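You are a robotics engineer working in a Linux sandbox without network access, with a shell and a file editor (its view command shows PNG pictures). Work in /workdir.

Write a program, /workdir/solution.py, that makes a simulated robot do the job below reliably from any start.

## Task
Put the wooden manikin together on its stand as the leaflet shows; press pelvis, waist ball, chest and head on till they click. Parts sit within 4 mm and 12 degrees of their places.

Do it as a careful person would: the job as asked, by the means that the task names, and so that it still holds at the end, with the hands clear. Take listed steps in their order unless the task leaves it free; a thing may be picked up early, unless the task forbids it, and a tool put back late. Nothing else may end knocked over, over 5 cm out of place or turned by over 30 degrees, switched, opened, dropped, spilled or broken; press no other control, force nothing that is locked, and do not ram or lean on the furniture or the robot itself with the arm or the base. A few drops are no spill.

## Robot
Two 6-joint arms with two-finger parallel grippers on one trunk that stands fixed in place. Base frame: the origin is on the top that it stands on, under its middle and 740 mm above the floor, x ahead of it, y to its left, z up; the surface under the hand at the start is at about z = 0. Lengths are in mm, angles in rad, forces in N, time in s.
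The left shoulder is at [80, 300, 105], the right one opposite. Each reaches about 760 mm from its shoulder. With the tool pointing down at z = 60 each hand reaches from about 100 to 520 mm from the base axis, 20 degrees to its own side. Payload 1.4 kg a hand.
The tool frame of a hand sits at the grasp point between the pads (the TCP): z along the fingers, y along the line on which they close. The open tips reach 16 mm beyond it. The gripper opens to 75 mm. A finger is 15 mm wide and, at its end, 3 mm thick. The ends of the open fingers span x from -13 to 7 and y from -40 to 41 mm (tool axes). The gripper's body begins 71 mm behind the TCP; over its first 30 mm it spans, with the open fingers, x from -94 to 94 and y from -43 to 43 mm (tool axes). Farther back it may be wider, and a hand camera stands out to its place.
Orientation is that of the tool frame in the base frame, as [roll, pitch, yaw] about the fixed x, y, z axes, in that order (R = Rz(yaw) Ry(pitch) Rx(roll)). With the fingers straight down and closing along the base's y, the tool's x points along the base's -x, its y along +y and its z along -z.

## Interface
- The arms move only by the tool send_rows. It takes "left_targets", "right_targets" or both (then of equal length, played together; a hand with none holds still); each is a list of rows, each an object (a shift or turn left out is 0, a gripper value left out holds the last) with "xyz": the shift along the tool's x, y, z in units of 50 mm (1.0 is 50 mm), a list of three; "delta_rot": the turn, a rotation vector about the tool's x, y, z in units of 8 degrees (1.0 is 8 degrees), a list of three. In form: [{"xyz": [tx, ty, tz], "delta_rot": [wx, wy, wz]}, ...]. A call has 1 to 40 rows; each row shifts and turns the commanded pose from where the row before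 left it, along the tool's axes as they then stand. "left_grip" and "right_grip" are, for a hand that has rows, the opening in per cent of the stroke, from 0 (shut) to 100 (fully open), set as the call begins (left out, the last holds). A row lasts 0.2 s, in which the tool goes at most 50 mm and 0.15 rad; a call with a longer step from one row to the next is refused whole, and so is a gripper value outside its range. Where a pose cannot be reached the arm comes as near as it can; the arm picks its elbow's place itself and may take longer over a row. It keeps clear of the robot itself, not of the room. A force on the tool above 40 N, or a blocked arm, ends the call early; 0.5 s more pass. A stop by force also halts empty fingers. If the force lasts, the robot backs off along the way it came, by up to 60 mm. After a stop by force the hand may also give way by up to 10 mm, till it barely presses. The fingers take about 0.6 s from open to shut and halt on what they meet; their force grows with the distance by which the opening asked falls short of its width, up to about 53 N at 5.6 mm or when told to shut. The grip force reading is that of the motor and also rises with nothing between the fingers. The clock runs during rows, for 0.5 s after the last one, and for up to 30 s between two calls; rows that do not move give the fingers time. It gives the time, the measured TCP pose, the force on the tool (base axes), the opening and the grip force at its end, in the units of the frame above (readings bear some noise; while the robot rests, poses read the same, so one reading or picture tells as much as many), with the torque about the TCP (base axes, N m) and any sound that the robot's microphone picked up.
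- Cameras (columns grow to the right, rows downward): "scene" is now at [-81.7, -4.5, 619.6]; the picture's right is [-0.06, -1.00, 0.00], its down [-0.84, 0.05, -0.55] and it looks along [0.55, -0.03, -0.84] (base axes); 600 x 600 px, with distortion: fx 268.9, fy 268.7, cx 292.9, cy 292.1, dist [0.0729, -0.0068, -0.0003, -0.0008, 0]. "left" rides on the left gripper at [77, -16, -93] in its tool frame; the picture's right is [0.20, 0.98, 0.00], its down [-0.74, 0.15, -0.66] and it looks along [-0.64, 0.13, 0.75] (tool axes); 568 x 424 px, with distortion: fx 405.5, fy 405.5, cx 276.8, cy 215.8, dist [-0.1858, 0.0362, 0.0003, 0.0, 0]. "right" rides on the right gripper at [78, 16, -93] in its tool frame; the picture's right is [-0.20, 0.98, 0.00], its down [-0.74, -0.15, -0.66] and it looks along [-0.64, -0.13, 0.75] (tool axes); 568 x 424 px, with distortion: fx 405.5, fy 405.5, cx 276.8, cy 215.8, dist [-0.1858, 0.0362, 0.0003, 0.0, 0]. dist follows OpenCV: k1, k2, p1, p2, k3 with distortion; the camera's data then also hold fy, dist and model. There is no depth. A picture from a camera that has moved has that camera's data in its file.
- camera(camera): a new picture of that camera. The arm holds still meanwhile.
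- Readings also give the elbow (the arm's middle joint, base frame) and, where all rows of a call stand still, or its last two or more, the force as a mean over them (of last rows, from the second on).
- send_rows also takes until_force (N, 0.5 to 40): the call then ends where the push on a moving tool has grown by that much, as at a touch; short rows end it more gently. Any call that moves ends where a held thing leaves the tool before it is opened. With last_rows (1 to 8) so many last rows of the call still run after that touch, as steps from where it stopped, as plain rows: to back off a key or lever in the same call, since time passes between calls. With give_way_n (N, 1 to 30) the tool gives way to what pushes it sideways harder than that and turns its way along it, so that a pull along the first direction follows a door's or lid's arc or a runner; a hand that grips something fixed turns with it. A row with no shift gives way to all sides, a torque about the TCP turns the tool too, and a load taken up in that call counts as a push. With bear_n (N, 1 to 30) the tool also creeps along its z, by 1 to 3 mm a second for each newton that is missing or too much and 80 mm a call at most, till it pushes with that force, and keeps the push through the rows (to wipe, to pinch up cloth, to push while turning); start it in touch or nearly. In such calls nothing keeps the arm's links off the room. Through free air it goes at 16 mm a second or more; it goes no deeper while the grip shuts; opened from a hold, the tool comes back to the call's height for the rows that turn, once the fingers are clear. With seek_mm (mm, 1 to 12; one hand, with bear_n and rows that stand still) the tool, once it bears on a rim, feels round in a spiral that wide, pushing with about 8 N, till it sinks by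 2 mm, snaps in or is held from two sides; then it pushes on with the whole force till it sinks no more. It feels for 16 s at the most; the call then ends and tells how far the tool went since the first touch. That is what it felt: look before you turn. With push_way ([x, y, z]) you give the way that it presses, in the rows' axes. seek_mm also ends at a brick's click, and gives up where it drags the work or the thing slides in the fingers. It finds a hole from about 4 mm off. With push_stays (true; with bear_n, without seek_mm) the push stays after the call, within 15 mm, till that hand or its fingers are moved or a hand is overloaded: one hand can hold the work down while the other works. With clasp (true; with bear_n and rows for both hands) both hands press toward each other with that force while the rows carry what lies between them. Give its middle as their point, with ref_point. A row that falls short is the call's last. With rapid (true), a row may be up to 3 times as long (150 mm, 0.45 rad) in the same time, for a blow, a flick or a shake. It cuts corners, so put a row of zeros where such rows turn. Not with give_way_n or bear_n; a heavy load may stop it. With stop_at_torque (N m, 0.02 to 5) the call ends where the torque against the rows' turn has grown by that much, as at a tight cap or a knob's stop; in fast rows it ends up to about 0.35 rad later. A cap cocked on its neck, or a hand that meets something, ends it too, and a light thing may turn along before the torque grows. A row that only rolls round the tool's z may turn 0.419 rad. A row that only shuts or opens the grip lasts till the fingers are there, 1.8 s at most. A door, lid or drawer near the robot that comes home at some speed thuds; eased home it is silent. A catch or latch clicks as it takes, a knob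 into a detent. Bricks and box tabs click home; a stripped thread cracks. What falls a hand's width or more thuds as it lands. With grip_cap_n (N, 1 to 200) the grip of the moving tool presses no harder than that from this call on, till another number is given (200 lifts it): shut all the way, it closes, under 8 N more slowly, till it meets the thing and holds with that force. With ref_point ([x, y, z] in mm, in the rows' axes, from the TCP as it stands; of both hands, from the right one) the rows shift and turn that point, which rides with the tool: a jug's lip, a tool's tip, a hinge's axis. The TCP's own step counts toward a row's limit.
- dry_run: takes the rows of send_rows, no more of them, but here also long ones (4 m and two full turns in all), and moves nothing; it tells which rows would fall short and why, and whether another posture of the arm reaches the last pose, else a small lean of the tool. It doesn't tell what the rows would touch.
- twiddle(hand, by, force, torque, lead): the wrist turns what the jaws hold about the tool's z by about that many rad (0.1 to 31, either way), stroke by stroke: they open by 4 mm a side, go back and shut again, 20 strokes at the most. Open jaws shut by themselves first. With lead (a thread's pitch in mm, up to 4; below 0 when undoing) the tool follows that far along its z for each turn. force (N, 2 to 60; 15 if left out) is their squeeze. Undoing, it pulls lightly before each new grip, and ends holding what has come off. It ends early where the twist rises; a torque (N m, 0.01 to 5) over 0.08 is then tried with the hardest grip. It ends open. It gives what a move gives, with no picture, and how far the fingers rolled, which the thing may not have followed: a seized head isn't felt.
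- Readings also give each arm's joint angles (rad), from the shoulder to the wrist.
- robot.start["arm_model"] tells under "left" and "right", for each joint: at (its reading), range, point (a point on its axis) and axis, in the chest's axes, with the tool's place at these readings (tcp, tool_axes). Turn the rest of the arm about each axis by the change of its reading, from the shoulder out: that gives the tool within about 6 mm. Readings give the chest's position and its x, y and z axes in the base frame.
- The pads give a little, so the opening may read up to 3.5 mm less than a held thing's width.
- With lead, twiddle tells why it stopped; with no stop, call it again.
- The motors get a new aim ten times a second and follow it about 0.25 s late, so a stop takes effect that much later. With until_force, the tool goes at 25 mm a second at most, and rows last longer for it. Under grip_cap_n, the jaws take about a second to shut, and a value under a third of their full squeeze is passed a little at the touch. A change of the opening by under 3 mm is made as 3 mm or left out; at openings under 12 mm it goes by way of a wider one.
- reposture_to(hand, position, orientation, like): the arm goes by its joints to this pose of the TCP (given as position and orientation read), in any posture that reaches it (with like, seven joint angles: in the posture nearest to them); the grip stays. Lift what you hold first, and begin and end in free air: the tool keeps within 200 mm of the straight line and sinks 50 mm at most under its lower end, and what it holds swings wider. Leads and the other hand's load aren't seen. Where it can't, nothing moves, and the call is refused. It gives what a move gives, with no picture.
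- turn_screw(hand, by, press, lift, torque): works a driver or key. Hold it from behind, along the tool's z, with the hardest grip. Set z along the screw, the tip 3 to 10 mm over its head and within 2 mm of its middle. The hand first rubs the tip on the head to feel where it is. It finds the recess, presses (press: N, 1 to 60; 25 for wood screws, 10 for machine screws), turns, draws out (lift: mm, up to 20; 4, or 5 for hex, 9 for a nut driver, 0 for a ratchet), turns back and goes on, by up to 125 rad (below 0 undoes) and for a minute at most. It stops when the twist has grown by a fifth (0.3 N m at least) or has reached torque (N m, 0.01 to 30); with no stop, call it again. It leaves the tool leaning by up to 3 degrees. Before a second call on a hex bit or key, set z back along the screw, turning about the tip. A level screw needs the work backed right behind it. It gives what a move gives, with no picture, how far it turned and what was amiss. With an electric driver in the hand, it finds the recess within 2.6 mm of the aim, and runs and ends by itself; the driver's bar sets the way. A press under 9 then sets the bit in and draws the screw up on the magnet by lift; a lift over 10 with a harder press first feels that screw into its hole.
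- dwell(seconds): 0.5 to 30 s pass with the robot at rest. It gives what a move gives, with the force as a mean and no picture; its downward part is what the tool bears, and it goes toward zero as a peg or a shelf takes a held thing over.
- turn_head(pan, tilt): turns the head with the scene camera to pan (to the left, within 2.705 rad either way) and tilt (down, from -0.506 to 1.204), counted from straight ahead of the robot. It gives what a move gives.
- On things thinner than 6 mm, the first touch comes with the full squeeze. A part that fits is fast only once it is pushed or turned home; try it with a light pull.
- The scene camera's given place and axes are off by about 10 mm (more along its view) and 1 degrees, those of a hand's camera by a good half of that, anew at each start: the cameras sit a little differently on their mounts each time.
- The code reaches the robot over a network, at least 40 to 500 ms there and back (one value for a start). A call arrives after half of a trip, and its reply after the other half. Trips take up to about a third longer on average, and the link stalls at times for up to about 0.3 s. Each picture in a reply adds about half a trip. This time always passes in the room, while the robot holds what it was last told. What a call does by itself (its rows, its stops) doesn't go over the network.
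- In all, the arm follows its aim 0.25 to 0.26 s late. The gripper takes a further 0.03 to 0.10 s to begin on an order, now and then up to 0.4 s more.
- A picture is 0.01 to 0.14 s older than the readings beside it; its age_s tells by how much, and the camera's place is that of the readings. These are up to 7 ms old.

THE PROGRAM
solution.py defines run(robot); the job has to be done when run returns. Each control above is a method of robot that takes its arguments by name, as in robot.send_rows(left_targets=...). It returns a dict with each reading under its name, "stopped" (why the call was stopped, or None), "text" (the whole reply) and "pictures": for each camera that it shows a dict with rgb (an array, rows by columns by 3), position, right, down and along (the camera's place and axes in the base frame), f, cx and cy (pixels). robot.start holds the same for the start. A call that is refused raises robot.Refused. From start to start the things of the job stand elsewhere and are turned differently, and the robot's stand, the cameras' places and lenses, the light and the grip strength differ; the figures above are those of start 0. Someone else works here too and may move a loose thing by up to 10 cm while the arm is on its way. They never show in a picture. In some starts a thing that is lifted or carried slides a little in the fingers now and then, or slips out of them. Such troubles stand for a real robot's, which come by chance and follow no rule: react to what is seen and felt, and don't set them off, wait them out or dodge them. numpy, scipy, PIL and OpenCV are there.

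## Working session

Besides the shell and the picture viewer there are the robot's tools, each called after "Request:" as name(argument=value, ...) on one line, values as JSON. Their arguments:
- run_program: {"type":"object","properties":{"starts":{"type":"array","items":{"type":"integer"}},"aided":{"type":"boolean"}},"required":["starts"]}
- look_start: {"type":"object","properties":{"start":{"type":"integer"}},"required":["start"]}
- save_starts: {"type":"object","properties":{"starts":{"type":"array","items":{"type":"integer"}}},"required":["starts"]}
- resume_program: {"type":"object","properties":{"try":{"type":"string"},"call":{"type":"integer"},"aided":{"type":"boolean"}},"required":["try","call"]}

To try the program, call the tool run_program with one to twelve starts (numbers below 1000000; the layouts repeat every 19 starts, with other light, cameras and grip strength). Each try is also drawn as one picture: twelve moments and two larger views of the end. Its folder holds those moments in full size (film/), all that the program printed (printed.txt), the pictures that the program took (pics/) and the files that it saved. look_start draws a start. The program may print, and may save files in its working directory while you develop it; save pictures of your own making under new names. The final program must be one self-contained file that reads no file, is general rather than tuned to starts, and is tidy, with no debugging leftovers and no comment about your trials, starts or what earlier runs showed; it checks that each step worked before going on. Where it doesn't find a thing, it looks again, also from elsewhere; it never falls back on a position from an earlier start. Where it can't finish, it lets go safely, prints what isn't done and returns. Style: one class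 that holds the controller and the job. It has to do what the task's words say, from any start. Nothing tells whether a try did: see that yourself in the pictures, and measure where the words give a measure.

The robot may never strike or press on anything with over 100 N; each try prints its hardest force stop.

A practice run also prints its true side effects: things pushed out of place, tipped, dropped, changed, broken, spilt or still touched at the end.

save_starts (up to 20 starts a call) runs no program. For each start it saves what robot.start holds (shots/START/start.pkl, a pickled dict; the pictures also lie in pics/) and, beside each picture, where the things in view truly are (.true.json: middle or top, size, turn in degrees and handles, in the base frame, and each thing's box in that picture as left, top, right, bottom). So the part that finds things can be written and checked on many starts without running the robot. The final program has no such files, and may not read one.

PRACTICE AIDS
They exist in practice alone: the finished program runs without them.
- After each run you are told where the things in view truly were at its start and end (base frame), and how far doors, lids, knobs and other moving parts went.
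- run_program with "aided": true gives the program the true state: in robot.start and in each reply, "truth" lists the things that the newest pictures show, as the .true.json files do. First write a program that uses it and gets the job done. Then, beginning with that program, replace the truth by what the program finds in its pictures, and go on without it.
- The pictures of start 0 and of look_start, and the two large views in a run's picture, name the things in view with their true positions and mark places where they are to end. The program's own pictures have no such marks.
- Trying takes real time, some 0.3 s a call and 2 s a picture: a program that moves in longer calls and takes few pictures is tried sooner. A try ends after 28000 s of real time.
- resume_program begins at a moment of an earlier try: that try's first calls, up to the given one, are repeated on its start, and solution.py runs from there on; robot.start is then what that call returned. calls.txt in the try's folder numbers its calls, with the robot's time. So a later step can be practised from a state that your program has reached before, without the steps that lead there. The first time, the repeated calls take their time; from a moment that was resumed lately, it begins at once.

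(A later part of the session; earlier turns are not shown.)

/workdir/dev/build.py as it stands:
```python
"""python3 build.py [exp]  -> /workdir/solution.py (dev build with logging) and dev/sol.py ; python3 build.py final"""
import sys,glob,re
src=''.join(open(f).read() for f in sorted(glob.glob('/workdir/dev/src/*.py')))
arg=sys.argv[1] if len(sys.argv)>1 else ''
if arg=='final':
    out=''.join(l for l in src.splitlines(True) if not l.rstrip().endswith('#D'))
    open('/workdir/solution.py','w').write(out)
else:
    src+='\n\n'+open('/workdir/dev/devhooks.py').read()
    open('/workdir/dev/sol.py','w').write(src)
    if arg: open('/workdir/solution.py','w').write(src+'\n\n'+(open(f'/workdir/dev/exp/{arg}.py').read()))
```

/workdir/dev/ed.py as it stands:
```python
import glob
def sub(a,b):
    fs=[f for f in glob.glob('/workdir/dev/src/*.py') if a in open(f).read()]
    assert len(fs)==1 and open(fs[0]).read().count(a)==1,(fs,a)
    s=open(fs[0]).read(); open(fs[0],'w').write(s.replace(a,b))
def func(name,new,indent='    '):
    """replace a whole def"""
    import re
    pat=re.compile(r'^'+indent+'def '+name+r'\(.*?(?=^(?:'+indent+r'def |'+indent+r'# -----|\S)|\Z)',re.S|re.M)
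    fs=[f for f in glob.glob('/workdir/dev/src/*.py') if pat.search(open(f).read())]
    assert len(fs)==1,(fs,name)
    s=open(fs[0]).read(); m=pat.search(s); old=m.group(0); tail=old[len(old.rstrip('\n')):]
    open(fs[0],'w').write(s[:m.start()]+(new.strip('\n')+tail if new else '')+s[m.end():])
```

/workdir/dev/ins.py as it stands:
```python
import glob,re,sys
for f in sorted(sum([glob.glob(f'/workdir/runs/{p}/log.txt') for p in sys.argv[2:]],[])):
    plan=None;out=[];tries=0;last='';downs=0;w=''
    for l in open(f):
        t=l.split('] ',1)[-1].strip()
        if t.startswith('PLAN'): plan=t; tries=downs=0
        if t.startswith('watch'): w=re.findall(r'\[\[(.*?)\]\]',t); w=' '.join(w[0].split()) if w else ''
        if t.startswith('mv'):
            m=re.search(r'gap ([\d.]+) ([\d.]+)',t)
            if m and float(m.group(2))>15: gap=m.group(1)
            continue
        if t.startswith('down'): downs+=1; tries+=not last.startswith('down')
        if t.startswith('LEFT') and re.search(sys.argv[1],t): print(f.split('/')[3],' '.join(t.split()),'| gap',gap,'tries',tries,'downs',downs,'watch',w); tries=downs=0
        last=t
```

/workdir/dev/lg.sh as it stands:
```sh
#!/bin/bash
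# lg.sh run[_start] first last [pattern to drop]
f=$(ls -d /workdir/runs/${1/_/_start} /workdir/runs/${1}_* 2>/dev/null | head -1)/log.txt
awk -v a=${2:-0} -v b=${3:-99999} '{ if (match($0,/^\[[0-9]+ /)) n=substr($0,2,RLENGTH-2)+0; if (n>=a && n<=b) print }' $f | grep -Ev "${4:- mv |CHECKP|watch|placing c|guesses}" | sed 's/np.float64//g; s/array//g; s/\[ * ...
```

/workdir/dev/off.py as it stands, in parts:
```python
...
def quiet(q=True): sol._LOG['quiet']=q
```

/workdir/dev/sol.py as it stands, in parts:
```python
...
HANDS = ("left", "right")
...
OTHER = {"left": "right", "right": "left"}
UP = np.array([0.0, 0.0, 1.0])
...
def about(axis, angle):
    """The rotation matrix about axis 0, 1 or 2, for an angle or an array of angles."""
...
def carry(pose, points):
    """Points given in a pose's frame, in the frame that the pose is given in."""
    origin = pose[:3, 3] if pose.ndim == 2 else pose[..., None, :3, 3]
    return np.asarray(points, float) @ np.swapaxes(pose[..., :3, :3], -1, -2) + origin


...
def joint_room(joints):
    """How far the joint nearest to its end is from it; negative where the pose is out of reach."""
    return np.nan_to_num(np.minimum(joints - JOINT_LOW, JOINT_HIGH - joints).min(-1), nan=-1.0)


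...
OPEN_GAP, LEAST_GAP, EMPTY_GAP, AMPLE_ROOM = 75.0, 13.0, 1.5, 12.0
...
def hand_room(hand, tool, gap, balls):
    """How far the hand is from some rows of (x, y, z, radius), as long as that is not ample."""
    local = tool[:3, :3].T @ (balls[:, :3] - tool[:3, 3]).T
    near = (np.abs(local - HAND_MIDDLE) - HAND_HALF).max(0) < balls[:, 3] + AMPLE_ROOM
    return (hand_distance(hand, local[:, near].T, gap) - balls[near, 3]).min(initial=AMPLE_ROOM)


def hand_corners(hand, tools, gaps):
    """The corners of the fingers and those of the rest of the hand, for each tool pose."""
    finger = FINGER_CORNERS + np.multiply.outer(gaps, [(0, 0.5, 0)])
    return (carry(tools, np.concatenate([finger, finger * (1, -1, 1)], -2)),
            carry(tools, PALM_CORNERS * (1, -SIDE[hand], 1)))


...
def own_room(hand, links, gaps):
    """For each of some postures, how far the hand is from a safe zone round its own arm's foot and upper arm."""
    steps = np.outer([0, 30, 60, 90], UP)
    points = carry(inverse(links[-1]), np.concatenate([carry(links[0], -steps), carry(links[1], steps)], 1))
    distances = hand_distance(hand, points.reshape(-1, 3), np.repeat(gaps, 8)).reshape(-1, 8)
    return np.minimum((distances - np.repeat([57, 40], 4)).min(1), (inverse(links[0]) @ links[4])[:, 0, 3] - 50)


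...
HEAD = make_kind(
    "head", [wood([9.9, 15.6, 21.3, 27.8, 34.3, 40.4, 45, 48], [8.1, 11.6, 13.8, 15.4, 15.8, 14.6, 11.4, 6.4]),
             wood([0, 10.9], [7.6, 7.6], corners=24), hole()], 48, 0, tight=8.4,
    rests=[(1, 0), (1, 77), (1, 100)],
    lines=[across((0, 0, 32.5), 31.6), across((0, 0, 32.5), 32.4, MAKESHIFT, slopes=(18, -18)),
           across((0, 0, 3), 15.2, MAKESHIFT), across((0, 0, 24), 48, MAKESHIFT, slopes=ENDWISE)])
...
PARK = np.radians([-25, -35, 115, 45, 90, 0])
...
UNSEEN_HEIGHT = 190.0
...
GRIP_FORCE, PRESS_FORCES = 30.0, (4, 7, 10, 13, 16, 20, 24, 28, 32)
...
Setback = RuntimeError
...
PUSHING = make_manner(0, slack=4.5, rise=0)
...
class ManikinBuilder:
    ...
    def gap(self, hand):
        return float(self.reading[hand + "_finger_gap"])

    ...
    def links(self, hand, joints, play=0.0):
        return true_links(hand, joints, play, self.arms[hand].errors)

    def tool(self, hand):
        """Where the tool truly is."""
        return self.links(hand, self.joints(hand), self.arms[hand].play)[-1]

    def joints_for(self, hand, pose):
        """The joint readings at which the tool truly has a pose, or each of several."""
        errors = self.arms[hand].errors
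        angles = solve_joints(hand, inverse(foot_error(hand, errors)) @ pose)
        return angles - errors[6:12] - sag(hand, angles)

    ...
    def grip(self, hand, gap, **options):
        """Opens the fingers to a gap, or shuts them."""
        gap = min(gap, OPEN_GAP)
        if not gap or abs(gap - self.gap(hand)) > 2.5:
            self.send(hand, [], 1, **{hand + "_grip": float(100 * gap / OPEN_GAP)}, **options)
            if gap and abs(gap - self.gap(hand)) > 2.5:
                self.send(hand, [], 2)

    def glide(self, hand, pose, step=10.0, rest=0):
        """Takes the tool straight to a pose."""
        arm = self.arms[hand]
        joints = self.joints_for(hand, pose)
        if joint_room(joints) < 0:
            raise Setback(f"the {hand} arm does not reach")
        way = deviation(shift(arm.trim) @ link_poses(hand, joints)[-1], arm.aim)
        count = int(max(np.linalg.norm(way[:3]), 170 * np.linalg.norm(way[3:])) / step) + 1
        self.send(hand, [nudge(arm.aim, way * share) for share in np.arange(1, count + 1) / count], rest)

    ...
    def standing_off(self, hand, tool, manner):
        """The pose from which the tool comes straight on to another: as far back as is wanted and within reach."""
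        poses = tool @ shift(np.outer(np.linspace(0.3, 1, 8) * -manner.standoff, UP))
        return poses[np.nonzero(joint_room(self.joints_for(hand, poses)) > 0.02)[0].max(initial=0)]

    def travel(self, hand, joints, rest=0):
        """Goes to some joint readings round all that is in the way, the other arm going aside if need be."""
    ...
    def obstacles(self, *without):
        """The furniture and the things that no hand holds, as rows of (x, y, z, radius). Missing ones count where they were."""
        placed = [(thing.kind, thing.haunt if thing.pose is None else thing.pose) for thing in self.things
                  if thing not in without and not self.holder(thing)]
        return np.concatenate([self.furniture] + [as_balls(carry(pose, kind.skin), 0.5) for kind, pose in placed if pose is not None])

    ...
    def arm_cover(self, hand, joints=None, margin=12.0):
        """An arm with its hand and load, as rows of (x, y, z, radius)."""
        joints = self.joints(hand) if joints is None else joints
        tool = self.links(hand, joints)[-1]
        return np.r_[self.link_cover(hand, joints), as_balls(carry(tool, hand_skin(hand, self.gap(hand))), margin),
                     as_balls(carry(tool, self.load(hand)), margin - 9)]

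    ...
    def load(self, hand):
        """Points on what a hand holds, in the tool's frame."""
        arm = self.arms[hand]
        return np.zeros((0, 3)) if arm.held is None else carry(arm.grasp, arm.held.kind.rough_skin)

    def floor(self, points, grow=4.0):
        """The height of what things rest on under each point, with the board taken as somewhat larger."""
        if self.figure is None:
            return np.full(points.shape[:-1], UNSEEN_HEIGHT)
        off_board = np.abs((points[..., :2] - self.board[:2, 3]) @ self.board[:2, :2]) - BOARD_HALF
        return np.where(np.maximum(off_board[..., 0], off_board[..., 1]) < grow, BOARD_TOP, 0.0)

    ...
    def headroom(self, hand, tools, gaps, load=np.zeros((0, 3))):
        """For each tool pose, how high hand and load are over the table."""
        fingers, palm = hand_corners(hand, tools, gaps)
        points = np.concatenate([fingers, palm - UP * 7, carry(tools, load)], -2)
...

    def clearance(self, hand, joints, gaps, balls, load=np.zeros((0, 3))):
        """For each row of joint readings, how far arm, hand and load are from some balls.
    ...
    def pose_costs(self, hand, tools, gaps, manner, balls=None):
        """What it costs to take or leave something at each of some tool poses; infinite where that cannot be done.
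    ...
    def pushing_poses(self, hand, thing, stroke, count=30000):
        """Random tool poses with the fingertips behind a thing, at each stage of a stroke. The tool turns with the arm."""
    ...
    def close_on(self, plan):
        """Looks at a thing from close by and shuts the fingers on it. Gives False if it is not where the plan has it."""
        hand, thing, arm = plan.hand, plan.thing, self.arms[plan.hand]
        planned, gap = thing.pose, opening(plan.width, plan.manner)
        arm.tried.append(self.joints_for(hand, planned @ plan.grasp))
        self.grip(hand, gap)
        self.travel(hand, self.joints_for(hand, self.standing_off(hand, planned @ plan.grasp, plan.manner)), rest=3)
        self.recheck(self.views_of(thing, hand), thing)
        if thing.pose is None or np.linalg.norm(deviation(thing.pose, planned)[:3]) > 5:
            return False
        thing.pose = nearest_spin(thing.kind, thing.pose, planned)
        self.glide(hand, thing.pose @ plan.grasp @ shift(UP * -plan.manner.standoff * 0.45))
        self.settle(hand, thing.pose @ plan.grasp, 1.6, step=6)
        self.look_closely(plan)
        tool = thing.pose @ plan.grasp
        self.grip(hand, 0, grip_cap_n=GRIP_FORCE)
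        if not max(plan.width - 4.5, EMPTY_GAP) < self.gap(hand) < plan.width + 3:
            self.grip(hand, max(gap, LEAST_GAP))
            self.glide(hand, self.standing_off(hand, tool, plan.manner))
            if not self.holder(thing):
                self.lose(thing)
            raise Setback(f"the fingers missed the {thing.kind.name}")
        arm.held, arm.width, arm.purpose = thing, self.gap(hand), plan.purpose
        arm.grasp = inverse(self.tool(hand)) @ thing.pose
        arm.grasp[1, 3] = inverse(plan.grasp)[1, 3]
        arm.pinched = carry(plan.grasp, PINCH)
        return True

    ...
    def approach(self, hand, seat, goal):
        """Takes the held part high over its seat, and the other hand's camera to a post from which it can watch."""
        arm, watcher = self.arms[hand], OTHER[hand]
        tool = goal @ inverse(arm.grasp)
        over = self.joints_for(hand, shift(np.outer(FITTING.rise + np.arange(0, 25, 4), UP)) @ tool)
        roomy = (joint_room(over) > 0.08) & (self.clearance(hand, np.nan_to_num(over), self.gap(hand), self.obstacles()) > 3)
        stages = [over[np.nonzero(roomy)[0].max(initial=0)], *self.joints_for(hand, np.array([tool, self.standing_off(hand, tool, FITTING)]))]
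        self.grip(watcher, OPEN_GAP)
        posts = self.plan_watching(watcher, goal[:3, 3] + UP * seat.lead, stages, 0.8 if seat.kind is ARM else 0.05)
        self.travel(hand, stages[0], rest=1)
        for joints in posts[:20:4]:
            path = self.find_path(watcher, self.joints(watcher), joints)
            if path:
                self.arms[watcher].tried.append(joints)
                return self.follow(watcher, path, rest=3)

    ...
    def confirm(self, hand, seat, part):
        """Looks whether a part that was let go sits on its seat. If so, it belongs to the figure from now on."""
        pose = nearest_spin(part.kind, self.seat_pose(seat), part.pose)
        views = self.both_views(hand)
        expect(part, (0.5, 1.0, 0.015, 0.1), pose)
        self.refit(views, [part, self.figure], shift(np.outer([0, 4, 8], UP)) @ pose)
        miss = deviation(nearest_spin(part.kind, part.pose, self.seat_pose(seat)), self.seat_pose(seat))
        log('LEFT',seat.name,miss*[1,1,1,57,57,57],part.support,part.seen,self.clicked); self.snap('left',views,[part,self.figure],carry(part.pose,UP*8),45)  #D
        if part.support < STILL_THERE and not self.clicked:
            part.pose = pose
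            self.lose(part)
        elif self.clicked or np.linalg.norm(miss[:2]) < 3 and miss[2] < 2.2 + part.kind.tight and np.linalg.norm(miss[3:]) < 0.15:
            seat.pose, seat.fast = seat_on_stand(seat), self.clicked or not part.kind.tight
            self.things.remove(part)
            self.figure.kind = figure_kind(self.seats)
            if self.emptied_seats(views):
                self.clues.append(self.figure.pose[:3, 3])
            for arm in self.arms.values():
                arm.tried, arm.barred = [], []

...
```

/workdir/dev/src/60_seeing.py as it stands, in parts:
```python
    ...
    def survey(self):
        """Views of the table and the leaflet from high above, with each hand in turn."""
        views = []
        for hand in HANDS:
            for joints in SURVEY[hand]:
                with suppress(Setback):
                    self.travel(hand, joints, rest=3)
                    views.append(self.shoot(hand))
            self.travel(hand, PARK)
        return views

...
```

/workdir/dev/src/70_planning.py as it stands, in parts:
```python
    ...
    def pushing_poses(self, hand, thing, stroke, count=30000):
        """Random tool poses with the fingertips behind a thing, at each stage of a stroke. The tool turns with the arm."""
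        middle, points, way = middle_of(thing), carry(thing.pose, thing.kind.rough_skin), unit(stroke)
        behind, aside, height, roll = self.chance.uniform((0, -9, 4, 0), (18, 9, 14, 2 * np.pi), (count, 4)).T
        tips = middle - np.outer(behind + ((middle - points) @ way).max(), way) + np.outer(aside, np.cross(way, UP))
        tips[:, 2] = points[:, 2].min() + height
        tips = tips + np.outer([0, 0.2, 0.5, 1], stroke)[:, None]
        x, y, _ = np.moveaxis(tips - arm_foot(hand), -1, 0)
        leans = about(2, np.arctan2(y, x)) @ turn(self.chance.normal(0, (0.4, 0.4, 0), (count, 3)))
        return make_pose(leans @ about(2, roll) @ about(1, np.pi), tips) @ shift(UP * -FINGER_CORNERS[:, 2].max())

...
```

```bash
cd /workdir/dev; grep -l "stand is not where" /workdir/runs/*/log.txt; W=200 ./lg.sh 048_55 | grep -E "LEFT|SETBACK|PLAN arm"; cat > t56.py <<'EOF'
from t30 import *
quiet(False)
b,_=load('/workdir/runs/048_start78/ck_0619.pkl'); t=next(t for t in b.things if t.kind is HEAD); print(t.pose,b.board[:2,3],b.arms['right'].errors*np.r_[1,1,1,[57.3]*9,1,1,1,57.3,57.3],len(b.arms['right'].barred))
kind, points, balls = t.kind, carry(t.pose, t.kind.rough_skin), b.obstacles(t); lengths=np.arange(0,91,10); h='right'
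for deg in (80,90,100,110,120):
    way=about(2,np.radians(deg))[:,0]; track = points + np.outer(lengths, way)[:, None]
    rooms = np.array([(cdist(stage, balls[:, :3]) - balls[:, 3]).min() for stage in track]); print(deg,rooms.round(),(track[..., 2] - b.floor(track, -3)).min(1).round())
    S=b.pushing_poses(h,t,way*90); keep=np.arange(S.shape[1])
    for tools,B in zip(S,(b.obstacles(),balls,balls,balls)):
        keep=keep[np.isfinite(b.pose_costs(h,tools[keep],np.zeros(len(keep)),PUSHING,B))]; print(len(keep),end=' ')
    print()
EOF
./r t56.py
```

```text
/workdir/runs/048_start78/log.txt
[92 378s] LEFT right foot [0.49 -0.07 0.33 -0.51 0.5 4.05] 0.64 49 False
[141 526s] LEFT left foot [0.42 0.71 -0.94 1.16 0.8 -3.86] 0.59 25 False
[170 633s] LEFT right shin [0.29 0.09 -0.3 0.23 -0.09 0. ] 0.64 169 False
[200 721s] LEFT left shin [0.15 0.4 -0.11 0.16 -0.17 0. ] 0.61 190 False
[229 830s] LEFT right thigh [0.22 0.02 -0.12 -0.06 -0.06 -0. ] 0.71 179 False
[300 1016s] LEFT left thigh [0.23 -0.29 0.3 -0.06 0.21 -0. ] 0.58 214 False
[339 1111s] LEFT pelvis [-0.14 0.12 0.4 0.3 -0.14 0.06] 0.6 194 True
[387 1220s] LEFT waist ball [-0.09 0.12 -0.51 0.38 0.35 0. ] 0.7 110 True
[409 1298s] SETBACK the right arm stopped: out of reach
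[452 1401s] LEFT chest [-0.57 -0.21 -0.38 -0.03 -0.14 -0.09] 0.72 265 True
[452 1414s] PLAN arm right fit 9 2.89 [363.78 -212.87 144.17] 18.6 [0.98 26.63 4.49] [-0.12 -0.73 -0.67]
[493 1512s] LEFT right arm [-0.19 -0.46 1.72 -1.06 -0.98 1.23] 0.5 126 False
[493 1524s] PLAN arm left fit 9 3.31 [362.16 246.64 144.65] 18.6 [-1.11 26.03 5.05] [0.14 -0.65 -0.74]
[527 1588s] LEFT left arm [-0.23 0.1 0.47 -2.04 -0.17 -0.3 ] 0.53 170 False
[580 1784s] LEFT head [-0.29 0.29 0.01 -0.69 0.3 0. ] 0.7 140 True
[[  -0.17   -0.81   -0.56  133.09]
 [   0.19   -0.58    0.79 -286.52]
 [  -0.97    0.03    0.26    7.97]
 [   0.      0.      0.      1.  ]] [395.36  11.5 ] [ 1.92 -0.85  2.54 -0.47  0.77  0.8  -0.33  0.14 -0.03  4.15 -1.43  1.38  1.72 -1.8  -3.92 -0.   -0.74] 0
80 [15. 16. 18. 20. 22. 23. 25. 28. 34. 39.] [ 0.  0.  0.  0.  0. -1. -6. -6. -6. -8.]
0 0 0 0 
90 [15. 15. 15. 15. 15. 15. 15. 18. 22. 27.] [0. 0. 0. 0. 0. 0. 0. 0. 0. 0.]
6 0 0 0 
100 [15. 13. 12. 10.  9.  7.  5.  7. 10. 15.] [0. 0. 0. 0. 0. 0. 0. 0. 0. 0.]
30 3 0 0 
110 [15. 12.  9.  5.  3.  0. -3. -3. -1.  4.] [0. 0. 0. 0. 0. 0. 0. 0. 0. 0.]
77 8 0 0 
120 [15. 10.  6.  2. -2. -5. -4. -4. -3. -9.] [0. 0. 0. 0. 0. 0. 0. 0. 0. 0.]
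108 18 0 0 
```

```bash
cd /workdir/dev; sed -i 's/self.chance.normal(0, (0.4, 0.4, 0), (count, 3))/self.chance.normal(0, (0.65, 0.65, 0), (count, 3))/' src/70_planning.py; python3 build.py main; cat > t56.py <<'EOF'
from t30 import *
quiet(False)
b,_=load('/workdir/runs/048_start78/ck_0619.pkl'); t=next(t for t in b.things if t.kind is HEAD)
kind, points, balls = t.kind, carry(t.pose, t.kind.rough_skin), b.obstacles(t); lengths=np.arange(0,91,10)
for deg,h in product((90,100),HANDS):
    way=about(2,np.radians(deg))[:,0]
    S=b.pushing_poses(h,t,way*90); keep=np.arange(S.shape[1]); k0=None
    for tools,B in zip(S,(b.obstacles(),balls,balls,balls)):
        keep=keep[np.isfinite(b.pose_costs(h,tools[keep],np.zeros(len(keep)),PUSHING,B))]; print(len(keep),end=' '); k0=keep if k0 is None else k0
    print(deg,h)
    for k in k0[:4]:
        T=S[:,k]; q=b.joints_for(h,T); L=b.links(h,q)
        print(carry(T[0],UP*16).round(),T[0,:3,2],joint_room(q),own_room(h,L,np.zeros(4)).round(),b.headroom(h,T,np.zeros(4)).round(),b.clearance(h,q,0,balls).round(),np.degrees(q[0]).round())
EOF
./r t56.py
```

```text
0 0 0 0 90 left
3 1 0 0 90 right
[ 128. -292.    8.] [-0.6   0.03 -0.8 ] [0.3  0.29 0.29 0.26] [-2.  2. 14. 37.] [6. 6. 6. 6.] [ -2. -22. -27.  12.] [ 16.   1. 139.  71.  81. -78.]
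[ 128. -294.    5.] [-0.51 -0.23 -0.83] [0.31 0.31 0.31 0.3 ] [-2.  0.  8. 30.] [2. 2. 2. 2.] [ -2.   0. -41.  -5.] [  3.  -3. 142.  70. 103.  82.]
[ 127. -309.    9.] [-0.6  -0.36 -0.72] [0.17 0.17 0.18 0.19] [-1. -1.  7. 31.] [5. 5. 5. 5.] [ -1.  -1. -48.  12.] [  6.   1. 140.  77. 108. 108.]
0 0 0 0 100 left
19 5 0 0 100 right
[ 133. -305.    5.] [-0.54 -0.41 -0.74] [0.21 0.21 0.22 0.23] [ 6.  5.  8. 22.] [1. 1. 1. 1.] [ -2.  -4. -32.   9.] [ 11.   1. 140.  75. 109. 106.]
[ 126. -303.    5.] [-0.59 -0.09 -0.81] [0.34 0.34 0.34 0.32] [-1. -2.  5. 22.] [2. 2. 2. 2.] [ -1. -37.   5.  11.] [ 19.   3. 140.  68.  85. -67.]
[ 133. -293.   13.] [-0.46 -0.26 -0.85] [0.26 0.27 0.27 0.28] [ 1.  2.  9. 23.] [11. 11. 11. 11.] [  1.   2. -39.  12.] [  6.  -8. 141.  73. 104.  87.]
[ 128. -292.    8.] [-0.55 -0.22 -0.8 ] [0.28 0.28 0.28 0.27] [-1.  1. 11. 31.] [6. 6. 6. 6.] [ -2.   1. -50.  12.] [  3.  -0. 140.  72. 103.  81.]
```

```bash
cd /workdir/dev; sed -i 's/self.chance.normal(0, (0.65, 0.65, 0), (count, 3))/self.chance.normal(0, (0.5, 0.5, 0), (count, 3))/' src/70_planning.py; W=170 ./lg.sh 048_55 474 493 'CHECKP|watch|guesses'; grep -h -B0 -E "LEFT .* arm" /workdir/runs/0[34][3789]_*/log.txt | sed 's/\[ */[/g' | tr -s ' ' | awk '{printf "%s ", $8}'; cp /workdir/runs/048_start55/s_0493_left.jpg /workdir/tmp/a.jpg
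```

```text
[474 1469s] mv r 6 at [272.1 -35.4 288.9] lag [0.2 -0.6 -1.2] F [0.6, 1.3, 1.7] gap 17.2 26.3 
[475 1469s] mv r 2 at [271.8 -35.6 289.8] lag [0.3 0. -1.8] F [1.1, 0.3, 0.4] gap 17.2 26.2 
[476 1470s] mv r 2 at [271.8 -36.3 289.5] lag [0.7 -0.1 -3. ] F [0.2, 1.5, -0.2] gap 17.2 26.8 
[478 1472s] in hand [-0.2 0.57 -0.55 -1.95 0.26 0.05] 0.35 135 side 0.07 ((0.65), 187, ([0.5, -0. , -0. , -0. , -0. , -0.5]))
[478 1472s] miss [-0.21 -0.74 1.85 2.42 -0.26 -0.48]
[479 1473s] mv r 5 at [271.7 -38.1 288.3] lag [0.7 -1.4 -1.2] F [1.7, 0.9, 1.4] gap 17.2 26.7 
[479 1473s] down [0.09 -1.05 11.33] 0
[480 1475s] mv r 5 at [271.5 -37.5 285.1] lag [-0.1 -1. -1.4] F [1.9, -0.6, 1.3] gap 17.2 26.6 
[480 1475s] down [-0.11 -0.39 8.19] 0
[481 1477s] mv r 5 at [271.6 -37.7 284.2] lag [0.1 -1.6 0.8] F [1.8, 0.9, 3.7] gap 17.2 26.1 
[481 1477s] down [0.01 -0.59 7.43] 1
[482 1481s] mv r 8 at [271.2 -38.1 278.8] lag [-0.7 -2. 3.3] F [1.2, 0.0, 2.4] gap 17.2 26.6 
[482 1481s] down [-0.31 -0.92 2.09] 0
[483 1484s] mv r 5 at [270.9 -37.7 278.5] lag [-1.3 -2.3 6.1] F [1.3, -1.8, 3.6] gap 17.2 26.2 
[483 1484s] down [-0.6 -0.54 1.98] 1
[484 1488s] mv r 8 at [271. -37.8 278.4] lag [-1.6 -2.9 9. ] F [0.2, -1.4, 3.7] gap 17.2 26.2 
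[484 1488s] down [-0.51 -0.65 1.95] 2
[485 1493s] mv r 10 at [271.1 -37.5 278.1] lag [-2. -3. 11.8] F [-0.7, -2.4, 3.6] gap 17.2 26.3 
[485 1493s] down [-0.41 -0.31 1.84] 3
[486 1500s] mv r 13 at [271.4 -37. 277.7] lag [-1.8 -2.8 14.6] F [-1.7, -3.4, 5.9] gap 17.2 26.9 
[486 1500s] down [-0.03 0.25 1.74] 4
[488 1503s] in hand [-0.35 -0.76 0.48 1.2 -0.07 0.97] 0.41 125 side 0.01 ((0.62), 168, ([-1.1, 0.4, -0.6, -0. , 0.1, 0.3]))
[488 1503s] seated [-0.03 -1.02 2.78]
[489 1508s] mv r 3 at [271.7 -37.8 278.3] lag [0.7 -1.3 -0.8] F [-4.2, -1.0, -6.4] gap 17.2 26.3 
[490 1509s] mv r 1 {'right_grip': 34.3} at [271.4 -37.8 278.1] lag [-0.1 -0.8 -1.1] F [-0.6, -0.7, -1.1] gap 26.3 0.0 
[491 1510s] mv r 9 at [266.5 -68.8 302.8] lag [1.3 0.5 -2.7] F [0.2, 1.2, -0.1] gap 26.3 0.1 
[493 1512s] LEFT right arm [-0.19 -0.46 1.72 -1.06 -0.98 1.23] 0.5 126 False
[493 1518s] seats []
[493 1524s] PLAN arm left fit 9 3.31 [362.16 246.64 144.65] 18.6 [-1.11 26.03 5.05] [0.14 -0.65 -0.74]
0.58  0.54  0.36  0.62  0.34  -0.07  0.66  0.75  0.36  0.54  0.66  0.61  0.61  0.44  0.64  0.36  0.49  0.72  0.5  0.61  0.28  0.68  0.56  0.63  0.6  0.61  5.7  0.58  0.24  0.55  0.52  1.72  0.47  0.28  0.69  0.4  0.59  -0.2  0.92 
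```

```bash
cd /workdir/dev; grep -n "self.grip(" src/*.py | cut -c1-140; cat > e1.py <<'EOF'
from ed import *
sub('''    def glide(self, hand, pose, step=10.0, rest=0):''','''    def set_gap(self, hand, gap):
        """Brings empty fingers to a gap. If they might meet something on the way, the hand first goes aside."""
        before = self.gap(hand)
        if abs(gap - before) < 2.5:
            return
        balls = np.r_[self.obstacles(), self.arm_cover(OTHER[hand])]
        if min(hand_room(hand, self.tool(hand), each, balls) for each in np.linspace(before, gap, 5)[1:]) < 6:
            self.travel(hand, PARK)
        self.grip(hand, gap)
        if self.gap(hand) > gap + 4:
            self.grip(hand, before)
            raise Setback(f"something is between the {hand} fingers")

    def glide(self, hand, pose, step=10.0, rest=0):''')
sub('''        self.grip(hand, gap)
        self.travel(hand, self.joints_for(hand, self.standing_off(hand, planned''','''        self.set_gap(hand, gap)
        self.travel(hand, self.joints_for(hand, self.standing_off(hand, planned''')
sub('''        self.grip(hand, 0, grip_cap_n=GRIP_FORCE)
        self.travel(hand, self.joints_for(hand, self.standing_off(hand, start''','''        self.set_gap(hand, 0)
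        self.travel(hand, self.joints_for(hand, self.standing_off(hand, start''')
sub('''        self.travel(hand, PARK)
        self.grip(hand, OPEN_GAP)''','''        self.travel(hand, PARK)
        self.set_gap(hand, OPEN_GAP)''')
sub('self.grip(watcher, OPEN_GAP)','self.set_gap(watcher, OPEN_GAP)')
sub('miss[2] < 2.2 + part.kind.tight','miss[2] < 1.5 + part.kind.tight')
sub('''        """The height of what things rest on under each point, with the board taken as somewhat larger."""
        if self.figure is None:
            return np.full(points.shape[:-1], UNSEEN_HEIGHT)
''','''        """The height of what things rest on under each point, with the board taken as somewhat larger."""
        if self.figure is None:
            return np.full(points.shape[:-1], UNSEEN_HEIGHT)
''')
EOF
python3 e1.py; sed -n 1,122p src/60_seeing.py
```

```text
src/80_handling.py:13:        self.grip(hand, gap)
src/80_handling.py:23:        self.grip(hand, 0, grip_cap_n=GRIP_FORCE)
src/80_handling.py:25:            self.grip(hand, max(gap, LEAST_GAP))
src/80_handling.py:82:        self.grip(hand, 0, grip_cap_n=GRIP_FORCE)
src/80_handling.py:91:        self.grip(hand, OPEN_GAP)
src/80_handling.py:139:        self.grip(hand, max(opening(self.gap(hand) + 1.5, manner), LEAST_GAP))
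src/80_handling.py:223:        self.grip(hand, 0, grip_cap_n=200)
src/80_handling.py:241:        self.grip(watcher, OPEN_GAP)

    # ------------------------------------------------------------ seeing

    def shoot(self, hand, spread=FIXED_VIEW):
        """A new view from a hand's camera."""
        for holder, arm in self.arms.items():
            if arm.held:
                arm.held.pose = self.tool(holder) @ arm.grasp
        view = self.make_view(hand, self.robot.camera(camera=hand)["pictures"][hand], spread)
        if self.arms[hand].mount is not None:
            view.pose = view.prior = self.expected_camera(view)[0]
            self.develop(view)
        return view

    def make_view(self, hand, picture, spread):
        rgb, filled = straighten(picture)
        axes = Rotation.from_matrix(np.array([picture[way] for way in ("right", "down", "along")]).T).as_matrix()
        given, other = make_pose(axes, picture["position"]), OTHER[hand]
        return Record(hand=hand, rgb=rgb, filled=filled, given=given, pose=given, prior=given, spread=spread,
                      play=self.arms[hand].play, read_tool=self.read_pose(hand), gap=self.gap(hand),
                      other_hand=hand_screens(other, self.tool(other), self.gap(other), PALM))

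    def develop(self, view):
        """Adds the maps that outlines are looked for in, and marks what the hand itself leaves open."""
        rgb = view.rgb.astype(np.float32) / self.arms[view.hand].white
        view.tones = np.dstack([cv2.GaussianBlur(rgb, (0, 0), 0.7) @ TONE_MIX.T, woodiness(rgb)])
        view.usable = cv2.erode(view.filled.astype(np.float32), np.ones((7, 7)))
        own_hand = hand_screens(view.hand, inverse(self.mount(view.hand)), view.gap)
        view.open = view.usable * (1 - covered_by(np.eye(4), [row[:2] for row in own_hand], 4))

    def mount(self, hand):
        """Where the camera truly is in the tool's frame."""
        arm = self.arms[hand]
        return arm.mount @ make_pose(turn(arm.errors[3:6]), arm.errors[:3])

    def expected_camera(self, view):
        arm = self.arms[view.hand]
        joints = solve_joints(view.hand, view.given @ inverse(arm.mount))
        return true_camera(view.hand, joints, view.play, arm.errors, arm.mount)

    def screens(self, view):
        """All that may hide something in a view."""
        rows = hand_screens(view.hand, view.pose @ inverse(self.mount(view.hand)), view.gap) + view.other_hand
        return gather_screens(rows + [(piece, thing.pose, 0.7, thing) for thing in self.things
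                                      if thing.pose is not None for piece in thing.kind.pieces])

    def camera_equations(self, views, tracks, tolerance):
        """What the joint readings say about the views' poses. With tracks, the arms' errors are found anew."""
        if tracks is None:
            weight = np.concatenate([view.spread for view in views]) ** -2.0
            return np.diag(weight), -weight * np.concatenate([deviation(view.pose, view.prior) for view in views])
        expected = [self.expected_camera(view) for view in views]
        change = np.concatenate([np.kron([view.hand == hand for hand in HANDS], by_errors)
                                 for view, (_, by_errors) in zip(views, expected)])
        off = np.concatenate([deviation(view.pose, pose) for view, (pose, _) in zip(views, expected)])
        off += change @ np.concatenate([self.arms[hand].errors for hand in HANDS])
        gain = np.tile(ERROR_SPREAD, 2)[:, None] ** 2 * change.T
        weight = np.linalg.inv(np.diag(np.tile(SURVEY_VIEW, len(views)) ** 2) + change @ gain)
        for hand, errors in zip(HANDS, (gain @ weight @ off).reshape(2, -1)):
            self.arms[hand].errors = errors
        firmness, pull, miss = track_equations(np.array([view.pose for view in views]), tracks, tolerance)
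        self.last_cal = miss, off @ weight @ off / len(off)  #D
        return firmness + weight, -pull - weight @ off

    def fit(self, views, things, reaches, tracks=None):
        """Moves things and views from where they are expected till the outlines lie on the pictures' edges.

        There is a round for each reach (in pixels). Afterwards a thing's support tells what share of its
        outline was found.
        """
        for moving in [*things, *views]:
            moving.pose = moving.prior
        first = 6 * len(things)
        size = first + 6 * len(views)
        screens, edges = [self.screens(view) for view in views if things], {}
        for number, reach in enumerate(reaches):
            terms = []
            for (i, view), (j, thing) in product(enumerate(views), enumerate(things)):
                if number == 0 or reach != reaches[number - 1] and (i, j) in edges:
                    edges[i, j] = visible_edges(view, thing, screens[i], max(EDGE_SPACING, reach))
                    if len(edges[i, j].points) < 4:
                        del edges[i, j]
                if (i, j) in edges:
                    terms.append((np.r_[6 * j:6 * j + 6, first + 6 * i:first + 6 * i + 6],
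                                  measure_edges(view, thing, edges[i, j], reach), edges[i, j]))
            known, drawn = np.zeros((size, size)), np.zeros(size)
            known[first:, first:], drawn[first:] = self.camera_equations(views, tracks, 0.6 * reach)
            for j, thing in enumerate(things):
                known[6 * j:6 * j + 6, 6 * j:6 * j + 6] = thing.firmness
                drawn[6 * j:6 * j + 6] = -thing.firmness @ deviation(thing.pose, thing.prior)
            step = np.zeros(size)
            for _ in range(3):
                firmness, pull = known.copy(), drawn.copy()
                for place, change, edge in terms:
                    left = (edge.miss - change @ step[place]) / (0.7 * reach)
                    weight = edge.sure / (1 + left ** 2) ** 2 / max(0.8, 0.6 * reach) ** 2
                    firmness[np.ix_(place, place)] += change.T * weight @ change
                    pull[place] += change.T @ (weight * edge.miss)
                step = np.linalg.solve(firmness, pull)
            for moving, part in zip([*things, *views], step.reshape(-1, 6)):
                moving.pose = nudge(moving.pose, part)
        for j, thing in enumerate(things):
            mine = [edge for (_, k), edge in edges.items() if k == j]
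            thing.seen = sum(len(edge.miss) for edge in mine)
            found = sum((edge.sure * np.exp(-0.5 * (edge.miss / 1.2) ** 2)).sum() for edge in mine)
            thing.support = found / (thing.seen + 10)
        for view in views if tracks else ():
            view.prior = view.pose

    def refit(self, views, things, guesses, enough=CERTAIN):
        """Fits things with the first of them starting from each of some poses in turn, and keeps the best outcome."""
        outcomes = []
        for guess in guesses:
            things[0].prior = guess
            self.fit(views, things, [10, 6, 4, 2.5, 1.5, 1.5])
            favour = 0 if outcomes else 0.02 + 3 / (things[0].seen + 10)
            outcomes.append((things[0].support + favour, [vars(each).copy() for each in things + views]))
            if things[0].support > enough:
                break
        if len(outcomes)>1: log('    guesses',np.array([o[0] for o in outcomes]))  #D
        for each, state in zip(things + views, max(outcomes, key=lambda outcome: outcome[0])[1]):
            vars(each).update(state)
```

```bash
cd /workdir/dev; cat > e1.py <<'EOF'
from ed import *
func('headroom','''    def headroom(self, hand, tools, gaps, load=np.zeros((0, 3))):
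        """For each tool pose, how high hand and load are over the table, and over wherever a missing figure may be."""
        fingers, palm = hand_corners(hand, tools, gaps)
        points = np.concatenate([fingers, palm - UP * 7, carry(tools, load)], -2)
        heights = points[..., 2] - self.floor(points)
        if self.figure and self.figure.pose is None:
            near = np.linalg.norm(points[..., :2] - self.figure.haunt[:2, 3], axis=-1) < 150
            heights -= near * self.figure.kind.points[:, 2].max()
        return heights.min(-1)
''')
EOF
python3 e1.py; python3 build.py main; W=260 ./lg.sh 048_55 387 412 'CHECKP|watch|guesses| mv .*[0-9] *$'; echo; ./lg.sh 048_52 | grep -E "PLAN|SETBACK|LEFT|handover|search|hang" | cut -c1-70; python3 ins.py '' '048*' | cut -c1-200 | head -30
```

```text
[387 1220s] LEFT waist ball [-0.09 0.12 -0.51 0.38 0.35 0. ] 0.7 110 True
[387 1223s] seats []
[387 1234s] PLAN chest right put down 15 3.62 [428.59 -115.8 24.08] 62.6 [-3.72 0. 45.35] [0.74 -0. -0.67]
[390 1245s] recheck chest [0.8 -1. -0.58 -0.42 0.15 -0.48] 0.71 154
[394 1248s] close 0.6 188 [-0.2 -0.75 0.33 -0.47 -0.04 -1.09] [-0.57 0.81 -1.53]
[397 1253s] in hand [3.43 -4.3 -6.53 1.83 5.71 -0.57] 0.6 151 side -1.48
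[397 1265s] placing costs [inf inf inf inf] 2.11
[399 1283s] in hand [-4.97 -0.4 6.49 0.79 4.4 -0.25] 0.81 165 side 0.17
[405 1292s] recheck chest [-0.63 -0.53 -0.26 -0.02 -1.08 -0.83] 0.81 152
[405 1293s] PLAN chest right fit 15 0.58 [301.46 -141.26 8.74] 38.8 [-0. -4.05 41.94] [0. 0.81 -0.59]
[407 1296s] mv r 27 at [273.5 -127.5 106.5] lag [-19.3 52.7 28. ] F [-0.5, 0.0, -0.9] gap 55.1 0.0 ['right hand out of reach, approached as far as the arm can: row 2 (row 2: the arm would meet the other arm; short by 12.0 mm and 0.122 rad)']
[409 1298s] SETBACK the right arm stopped: out of reach
[409 1299s] PLAN chest left fit 15 1.37 [301.46 -141.26 8.74] 38.8 [0. 0.67 39.74] [-0. -0.67 -0.74]

[56 285s] PLAN foot left put down 15 3.72 [232.41 209.18 9.6 ] 4.4 [-0
[74 352s] PLAN foot left fit 15 3.08 [337.77 217.85 9.49] 4.4 [-2.3 8.
[100 410s] LEFT left foot [-0.31 0.01 -0.11 -0.34 0.36 -0.56] 0.63 133
[100 421s] PLAN foot left put down 15 4.78 [478.68 20.13 9.23] 18.6 [1
[118 467s] PLAN foot right fit 15 1.8 [346.53 200.16 9.82] 4.4 [-2.3 -
[149 538s] LEFT right foot [-0.18 0.06 -0.05 -0.01 0.23 -1.13] 0.59 13
[149 569s] PLAN shin left fit 15 0.51 [218.82 -129.21 7.98] 20.8 [-0.2
[178 650s] LEFT left shin [0.01 0.58 0.01 -0.11 0.11 -0. ] 0.58 207 Fa
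[178 662s] PLAN shin right fit 15 0.79 [169.05 137.81 -0.56] 20.8 [0.0
[222 793s] LEFT right shin [0.19 -0.43 -0. 0.15 -0.5 0. ] 0.62 205 Fal
[222 812s] PLAN thigh left fit 15 0.59 [244.83 106.28 8.65] 26.2 [0.25
[273 921s] LEFT left thigh [-0.08 -0.16 -0.36 0.02 0.07 0. ] 0.71 219 
[273 930s] PLAN thigh right fit 15 0.91 [104.83 27.61 -0.73] 26.2 [0.4
[320 1040s] LEFT right thigh [0.7 -0.34 -0.2 0.08 -0.09 0. ] 0.65 231 
[320 1043s] PLAN pelvis left fit 15 2.59 [392.23 62.15 8.83] 62.2 [-5.
[335 1079s] search [393.27 60.6 0. ] 6
[335 1082s] PLAN pelvis right fit 15 2.63 [392.06 61.92 9.32] 62.2 [-5
[351 1128s] search [392.85 61.9 0. ] 6
[351 1133s] PLAN pelvis left put down 15 4.38 [392.65 61.75 9.13] 62.2
[368 1169s] PLAN pelvis left fit 15 1.28 [330.02 211.69 9.03] 38.6 [-0
[407 1266s] LEFT pelvis [-0.44 0.14 0.04 -0.08 -0.03 0.99] 0.65 215 Tr
[407 1279s] PLAN waist ball right fit 15 1.84 [404.29 -184.45 8.58] 30
[447 1375s] LEFT waist ball [0.04 0.03 -0.65 0.22 0.2 -0. ] 0.65 125 T
[447 1381s] PLAN chest right put down 15 4.4 [428.69 -29.7 24.83] 62.6
[461 1434s] SETBACK the right arm stopped: stopped in row 6 (right han
[474 1468s] search [431.42 -44.28 0. ] 6
[474 1476s] PLAN chest right fit 15 0.65 [451.77 -52.36 8.61] 38.8 [0.
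[510 1562s] LEFT chest [-0.45 0.14 -0.37 0.09 -0.19 1.14] 0.66 272 Tru
[510 1571s] PLAN arm left fit 9 3.16 [436.51 184.67 144.6 ] 18.6 [-2.4
[545 1670s] LEFT left arm [0.12 0.11 0.55 -1.85 -0.19 -0.24] 0.47 162 
[545 1675s] PLAN arm right fit 9 3.62 [420.72 -275.02 144.37] 18.6 [2.
[578 1747s] LEFT right arm [-0.33 -0. 0.52 2.3 0.17 0.39] 0.57 183 Fal
[578 1752s] PLAN head right fit 15 0.12 [330.84 -217.62 16.82] 31.6 [-
[612 1858s] LEFT head [0.16 -0.05 0.03 -0.42 0.36 -0. ] 0.7 148 True
048_start51 LEFT left foot [-0.19 0.08 0.04 -0.35 0.33 -1.27] 0.6 120 False | gap 3.8 tries 1 downs 7 watch 0.94 0.15 -0.32
048_start51 LEFT right foot [-0.6 -0.03 0.07 0.05 0.14 0.36] 0.58 145 False | gap 3.5 tries 1 downs 7 watch 0.9 -0.42 -0.13
048_start51 LEFT left shin [ 0.13 0.23 -0.27 0.12 -0.09 -0. ] 0.68 178 False | gap 19.2 tries 1 downs 4 watch 0.99 0.06 -0.11
048_start51 LEFT right shin [ 1.29 -0.05 -0.17 -0.09 -0.96 0. ] 0.58 189 False | gap 19.2 tries 1 downs 5 watch 0.96 -0.27 -0.05
048_start51 LEFT right thigh [-0.02 -0.44 -0.53 0.14 -0.06 -0. ] 0.73 183 False | gap 24.5 tries 2 downs 7 watch 0.99 0.08 0.11
048_start51 LEFT left thigh [ 0.16 0.17 -0.4 0.16 0.23 -0. ] 0.73 206 False | gap 24.8 tries 2 downs 10 watch 1. 0.03 -0.08
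048_start51 LEFT pelvis [-0.71 0.22 0.13 0.07 -0.19 1.31] 0.57 202 True | gap 37.5 tries 1 downs 4 watch 0.99 -0.1 0.1
048_start51 LEFT waist ball [ 0.08 -0.22 -0.65 0.05 0.01 -0. ] 0.67 114 True | gap 28.8 tries 1 downs 2 watch 0.88 0.47 0.04
048_start51 LEFT chest [ 0.12 0.89 -0.08 0.09 0.11 -0.6 ] 0.68 235 True | gap 60.2 tries 1 downs 4 watch -0.24 -0.97 0.02
048_start51 LEFT left arm [-0.13 -0.02 0.58 -2.13 0.92 -0.23] 0.54 211 False | gap 17.5 tries 1 downs 6 watch 0.84 0.22 -0.49
048_start51 LEFT right arm [-0.42 -0.13 0.24 1.57 -0.11 -0.13] 0.44 162 False | gap 14.0 tries 1 downs 5 watch 0.36 -0.71 -0.61
048_start51 LEFT head [ 0.07 -0.01 -0.02 -0.35 -0.01 0. ] 0.7 152 True | gap 30.0 tries 1 downs 3 watch 0.03 -0.93 -0.35
048_start52 LEFT left foot [-0.31 0.01 -0.11 -0.34 0.36 -0.56] 0.63 133 False | gap 3.6 tries 1 downs 3 watch 0.91 0.39 -0.16
048_start52 LEFT right foot [-0.18 0.06 -0.05 -0.01 0.23 -1.13] 0.59 134 False | gap 3.6 tries 1 downs 4 watch 0.81 -0.57 -0.14
048_start52 LEFT left shin [ 0.01 0.58 0.01 -0.11 0.11 -0. ] 0.58 207 False | gap 19.7 tries 1 downs 4 watch 0.98 0.16 -0.11
048_start52 LEFT right shin [ 0.19 -0.43 -0. 0.15 -0.5 0. ] 0.62 205 False | gap 19.4 tries 2 downs 9 watch 1. 0.03 -0.01
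048_start52 LEFT left thigh [-0.08 -0.16 -0.36 0.02 0.07 0. ] 0.71 219 False | gap 24.7 tries 2 downs 10 watch 0.99 -0.15 -0.08
048_start52 LEFT right thigh [ 0.7 -0.34 -0.2 0.08 -0.09 0. ] 0.65 231 False | gap 25.0 tries 2 downs 9 watch 0.99 -0.16 0.02
048_start52 LEFT pelvis [-0.44 0.14 0.04 -0.08 -0.03 0.99] 0.65 215 True | gap 37.4 tries 1 downs 5 watch 0.99 0.11 -0.03
048_start52 LEFT waist ball [ 0.04 0.03 -0.65 0.22 0.2 -0. ] 0.65 125 True | gap 28.6 tries 1 downs 7 watch 0.95 -0.31 -0.03
048_start52 LEFT chest [-0.45 0.14 -0.37 0.09 -0.19 1.14] 0.66 272 True | gap 37.2 tries 1 downs 4 watch 0.97 -0.26 -0.04
048_start52 LEFT left arm [ 0.12 0.11 0.55 -1.85 -0.19 -0.24] 0.47 162 False | gap 17.3 tries 1 downs 6 watch 0.54 0.29 -0.79
048_start52 LEFT right arm [-0.33 -0. 0.52 2.3 0.17 0.39] 0.57 183 False | gap 17.3 tries 1 downs 5 watch 0.56 -0.28 -0.78
048_start52 LEFT head [ 0.16 -0.05 0.03 -0.42 0.36 -0. ] 0.7 148 True | gap 30.2 tries 1 downs 3 watch 0.98 -0.16 -0.13
048_start55 LEFT right foot [ 0.49 -0.07 0.33 -0.51 0.5 4.05] 0.64 49 False | gap 3.6 tries 1 downs 7 watch 
048_start55 LEFT left foot [ 0.42 0.71 -0.94 1.16 0.8 -3.86] 0.59 25 False | gap 3.6 tries 1 downs 6 watch 
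048_start55 LEFT right shin [ 0.29 0.09 -0.3 0.23 -0.09 0. ] 0.64 169 False | gap 19.2 tries 1 downs 4 watch 0.83 -0.42 -0.37
048_start55 LEFT left shin [ 0.15 0.4 -0.11 0.16 -0.17 0. ] 0.61 190 False | gap 19.2 tries 1 downs 4 watch 0.89 0.46 -0.07
048_start55 LEFT right thigh [ 0.22 0.02 -0.12 -0.06 -0.06 -0. ] 0.71 179 False | gap 25.0 tries 1 downs 3 watch 0.88 -0.43 -0.21
048_start55 LEFT left thigh [ 0.23 -0.29 0.3 -0.06 0.21 -0. ] 0.58 214 False | gap 24.7 tries 4 downs 20 watch 0.87 0.48 -0.1
```

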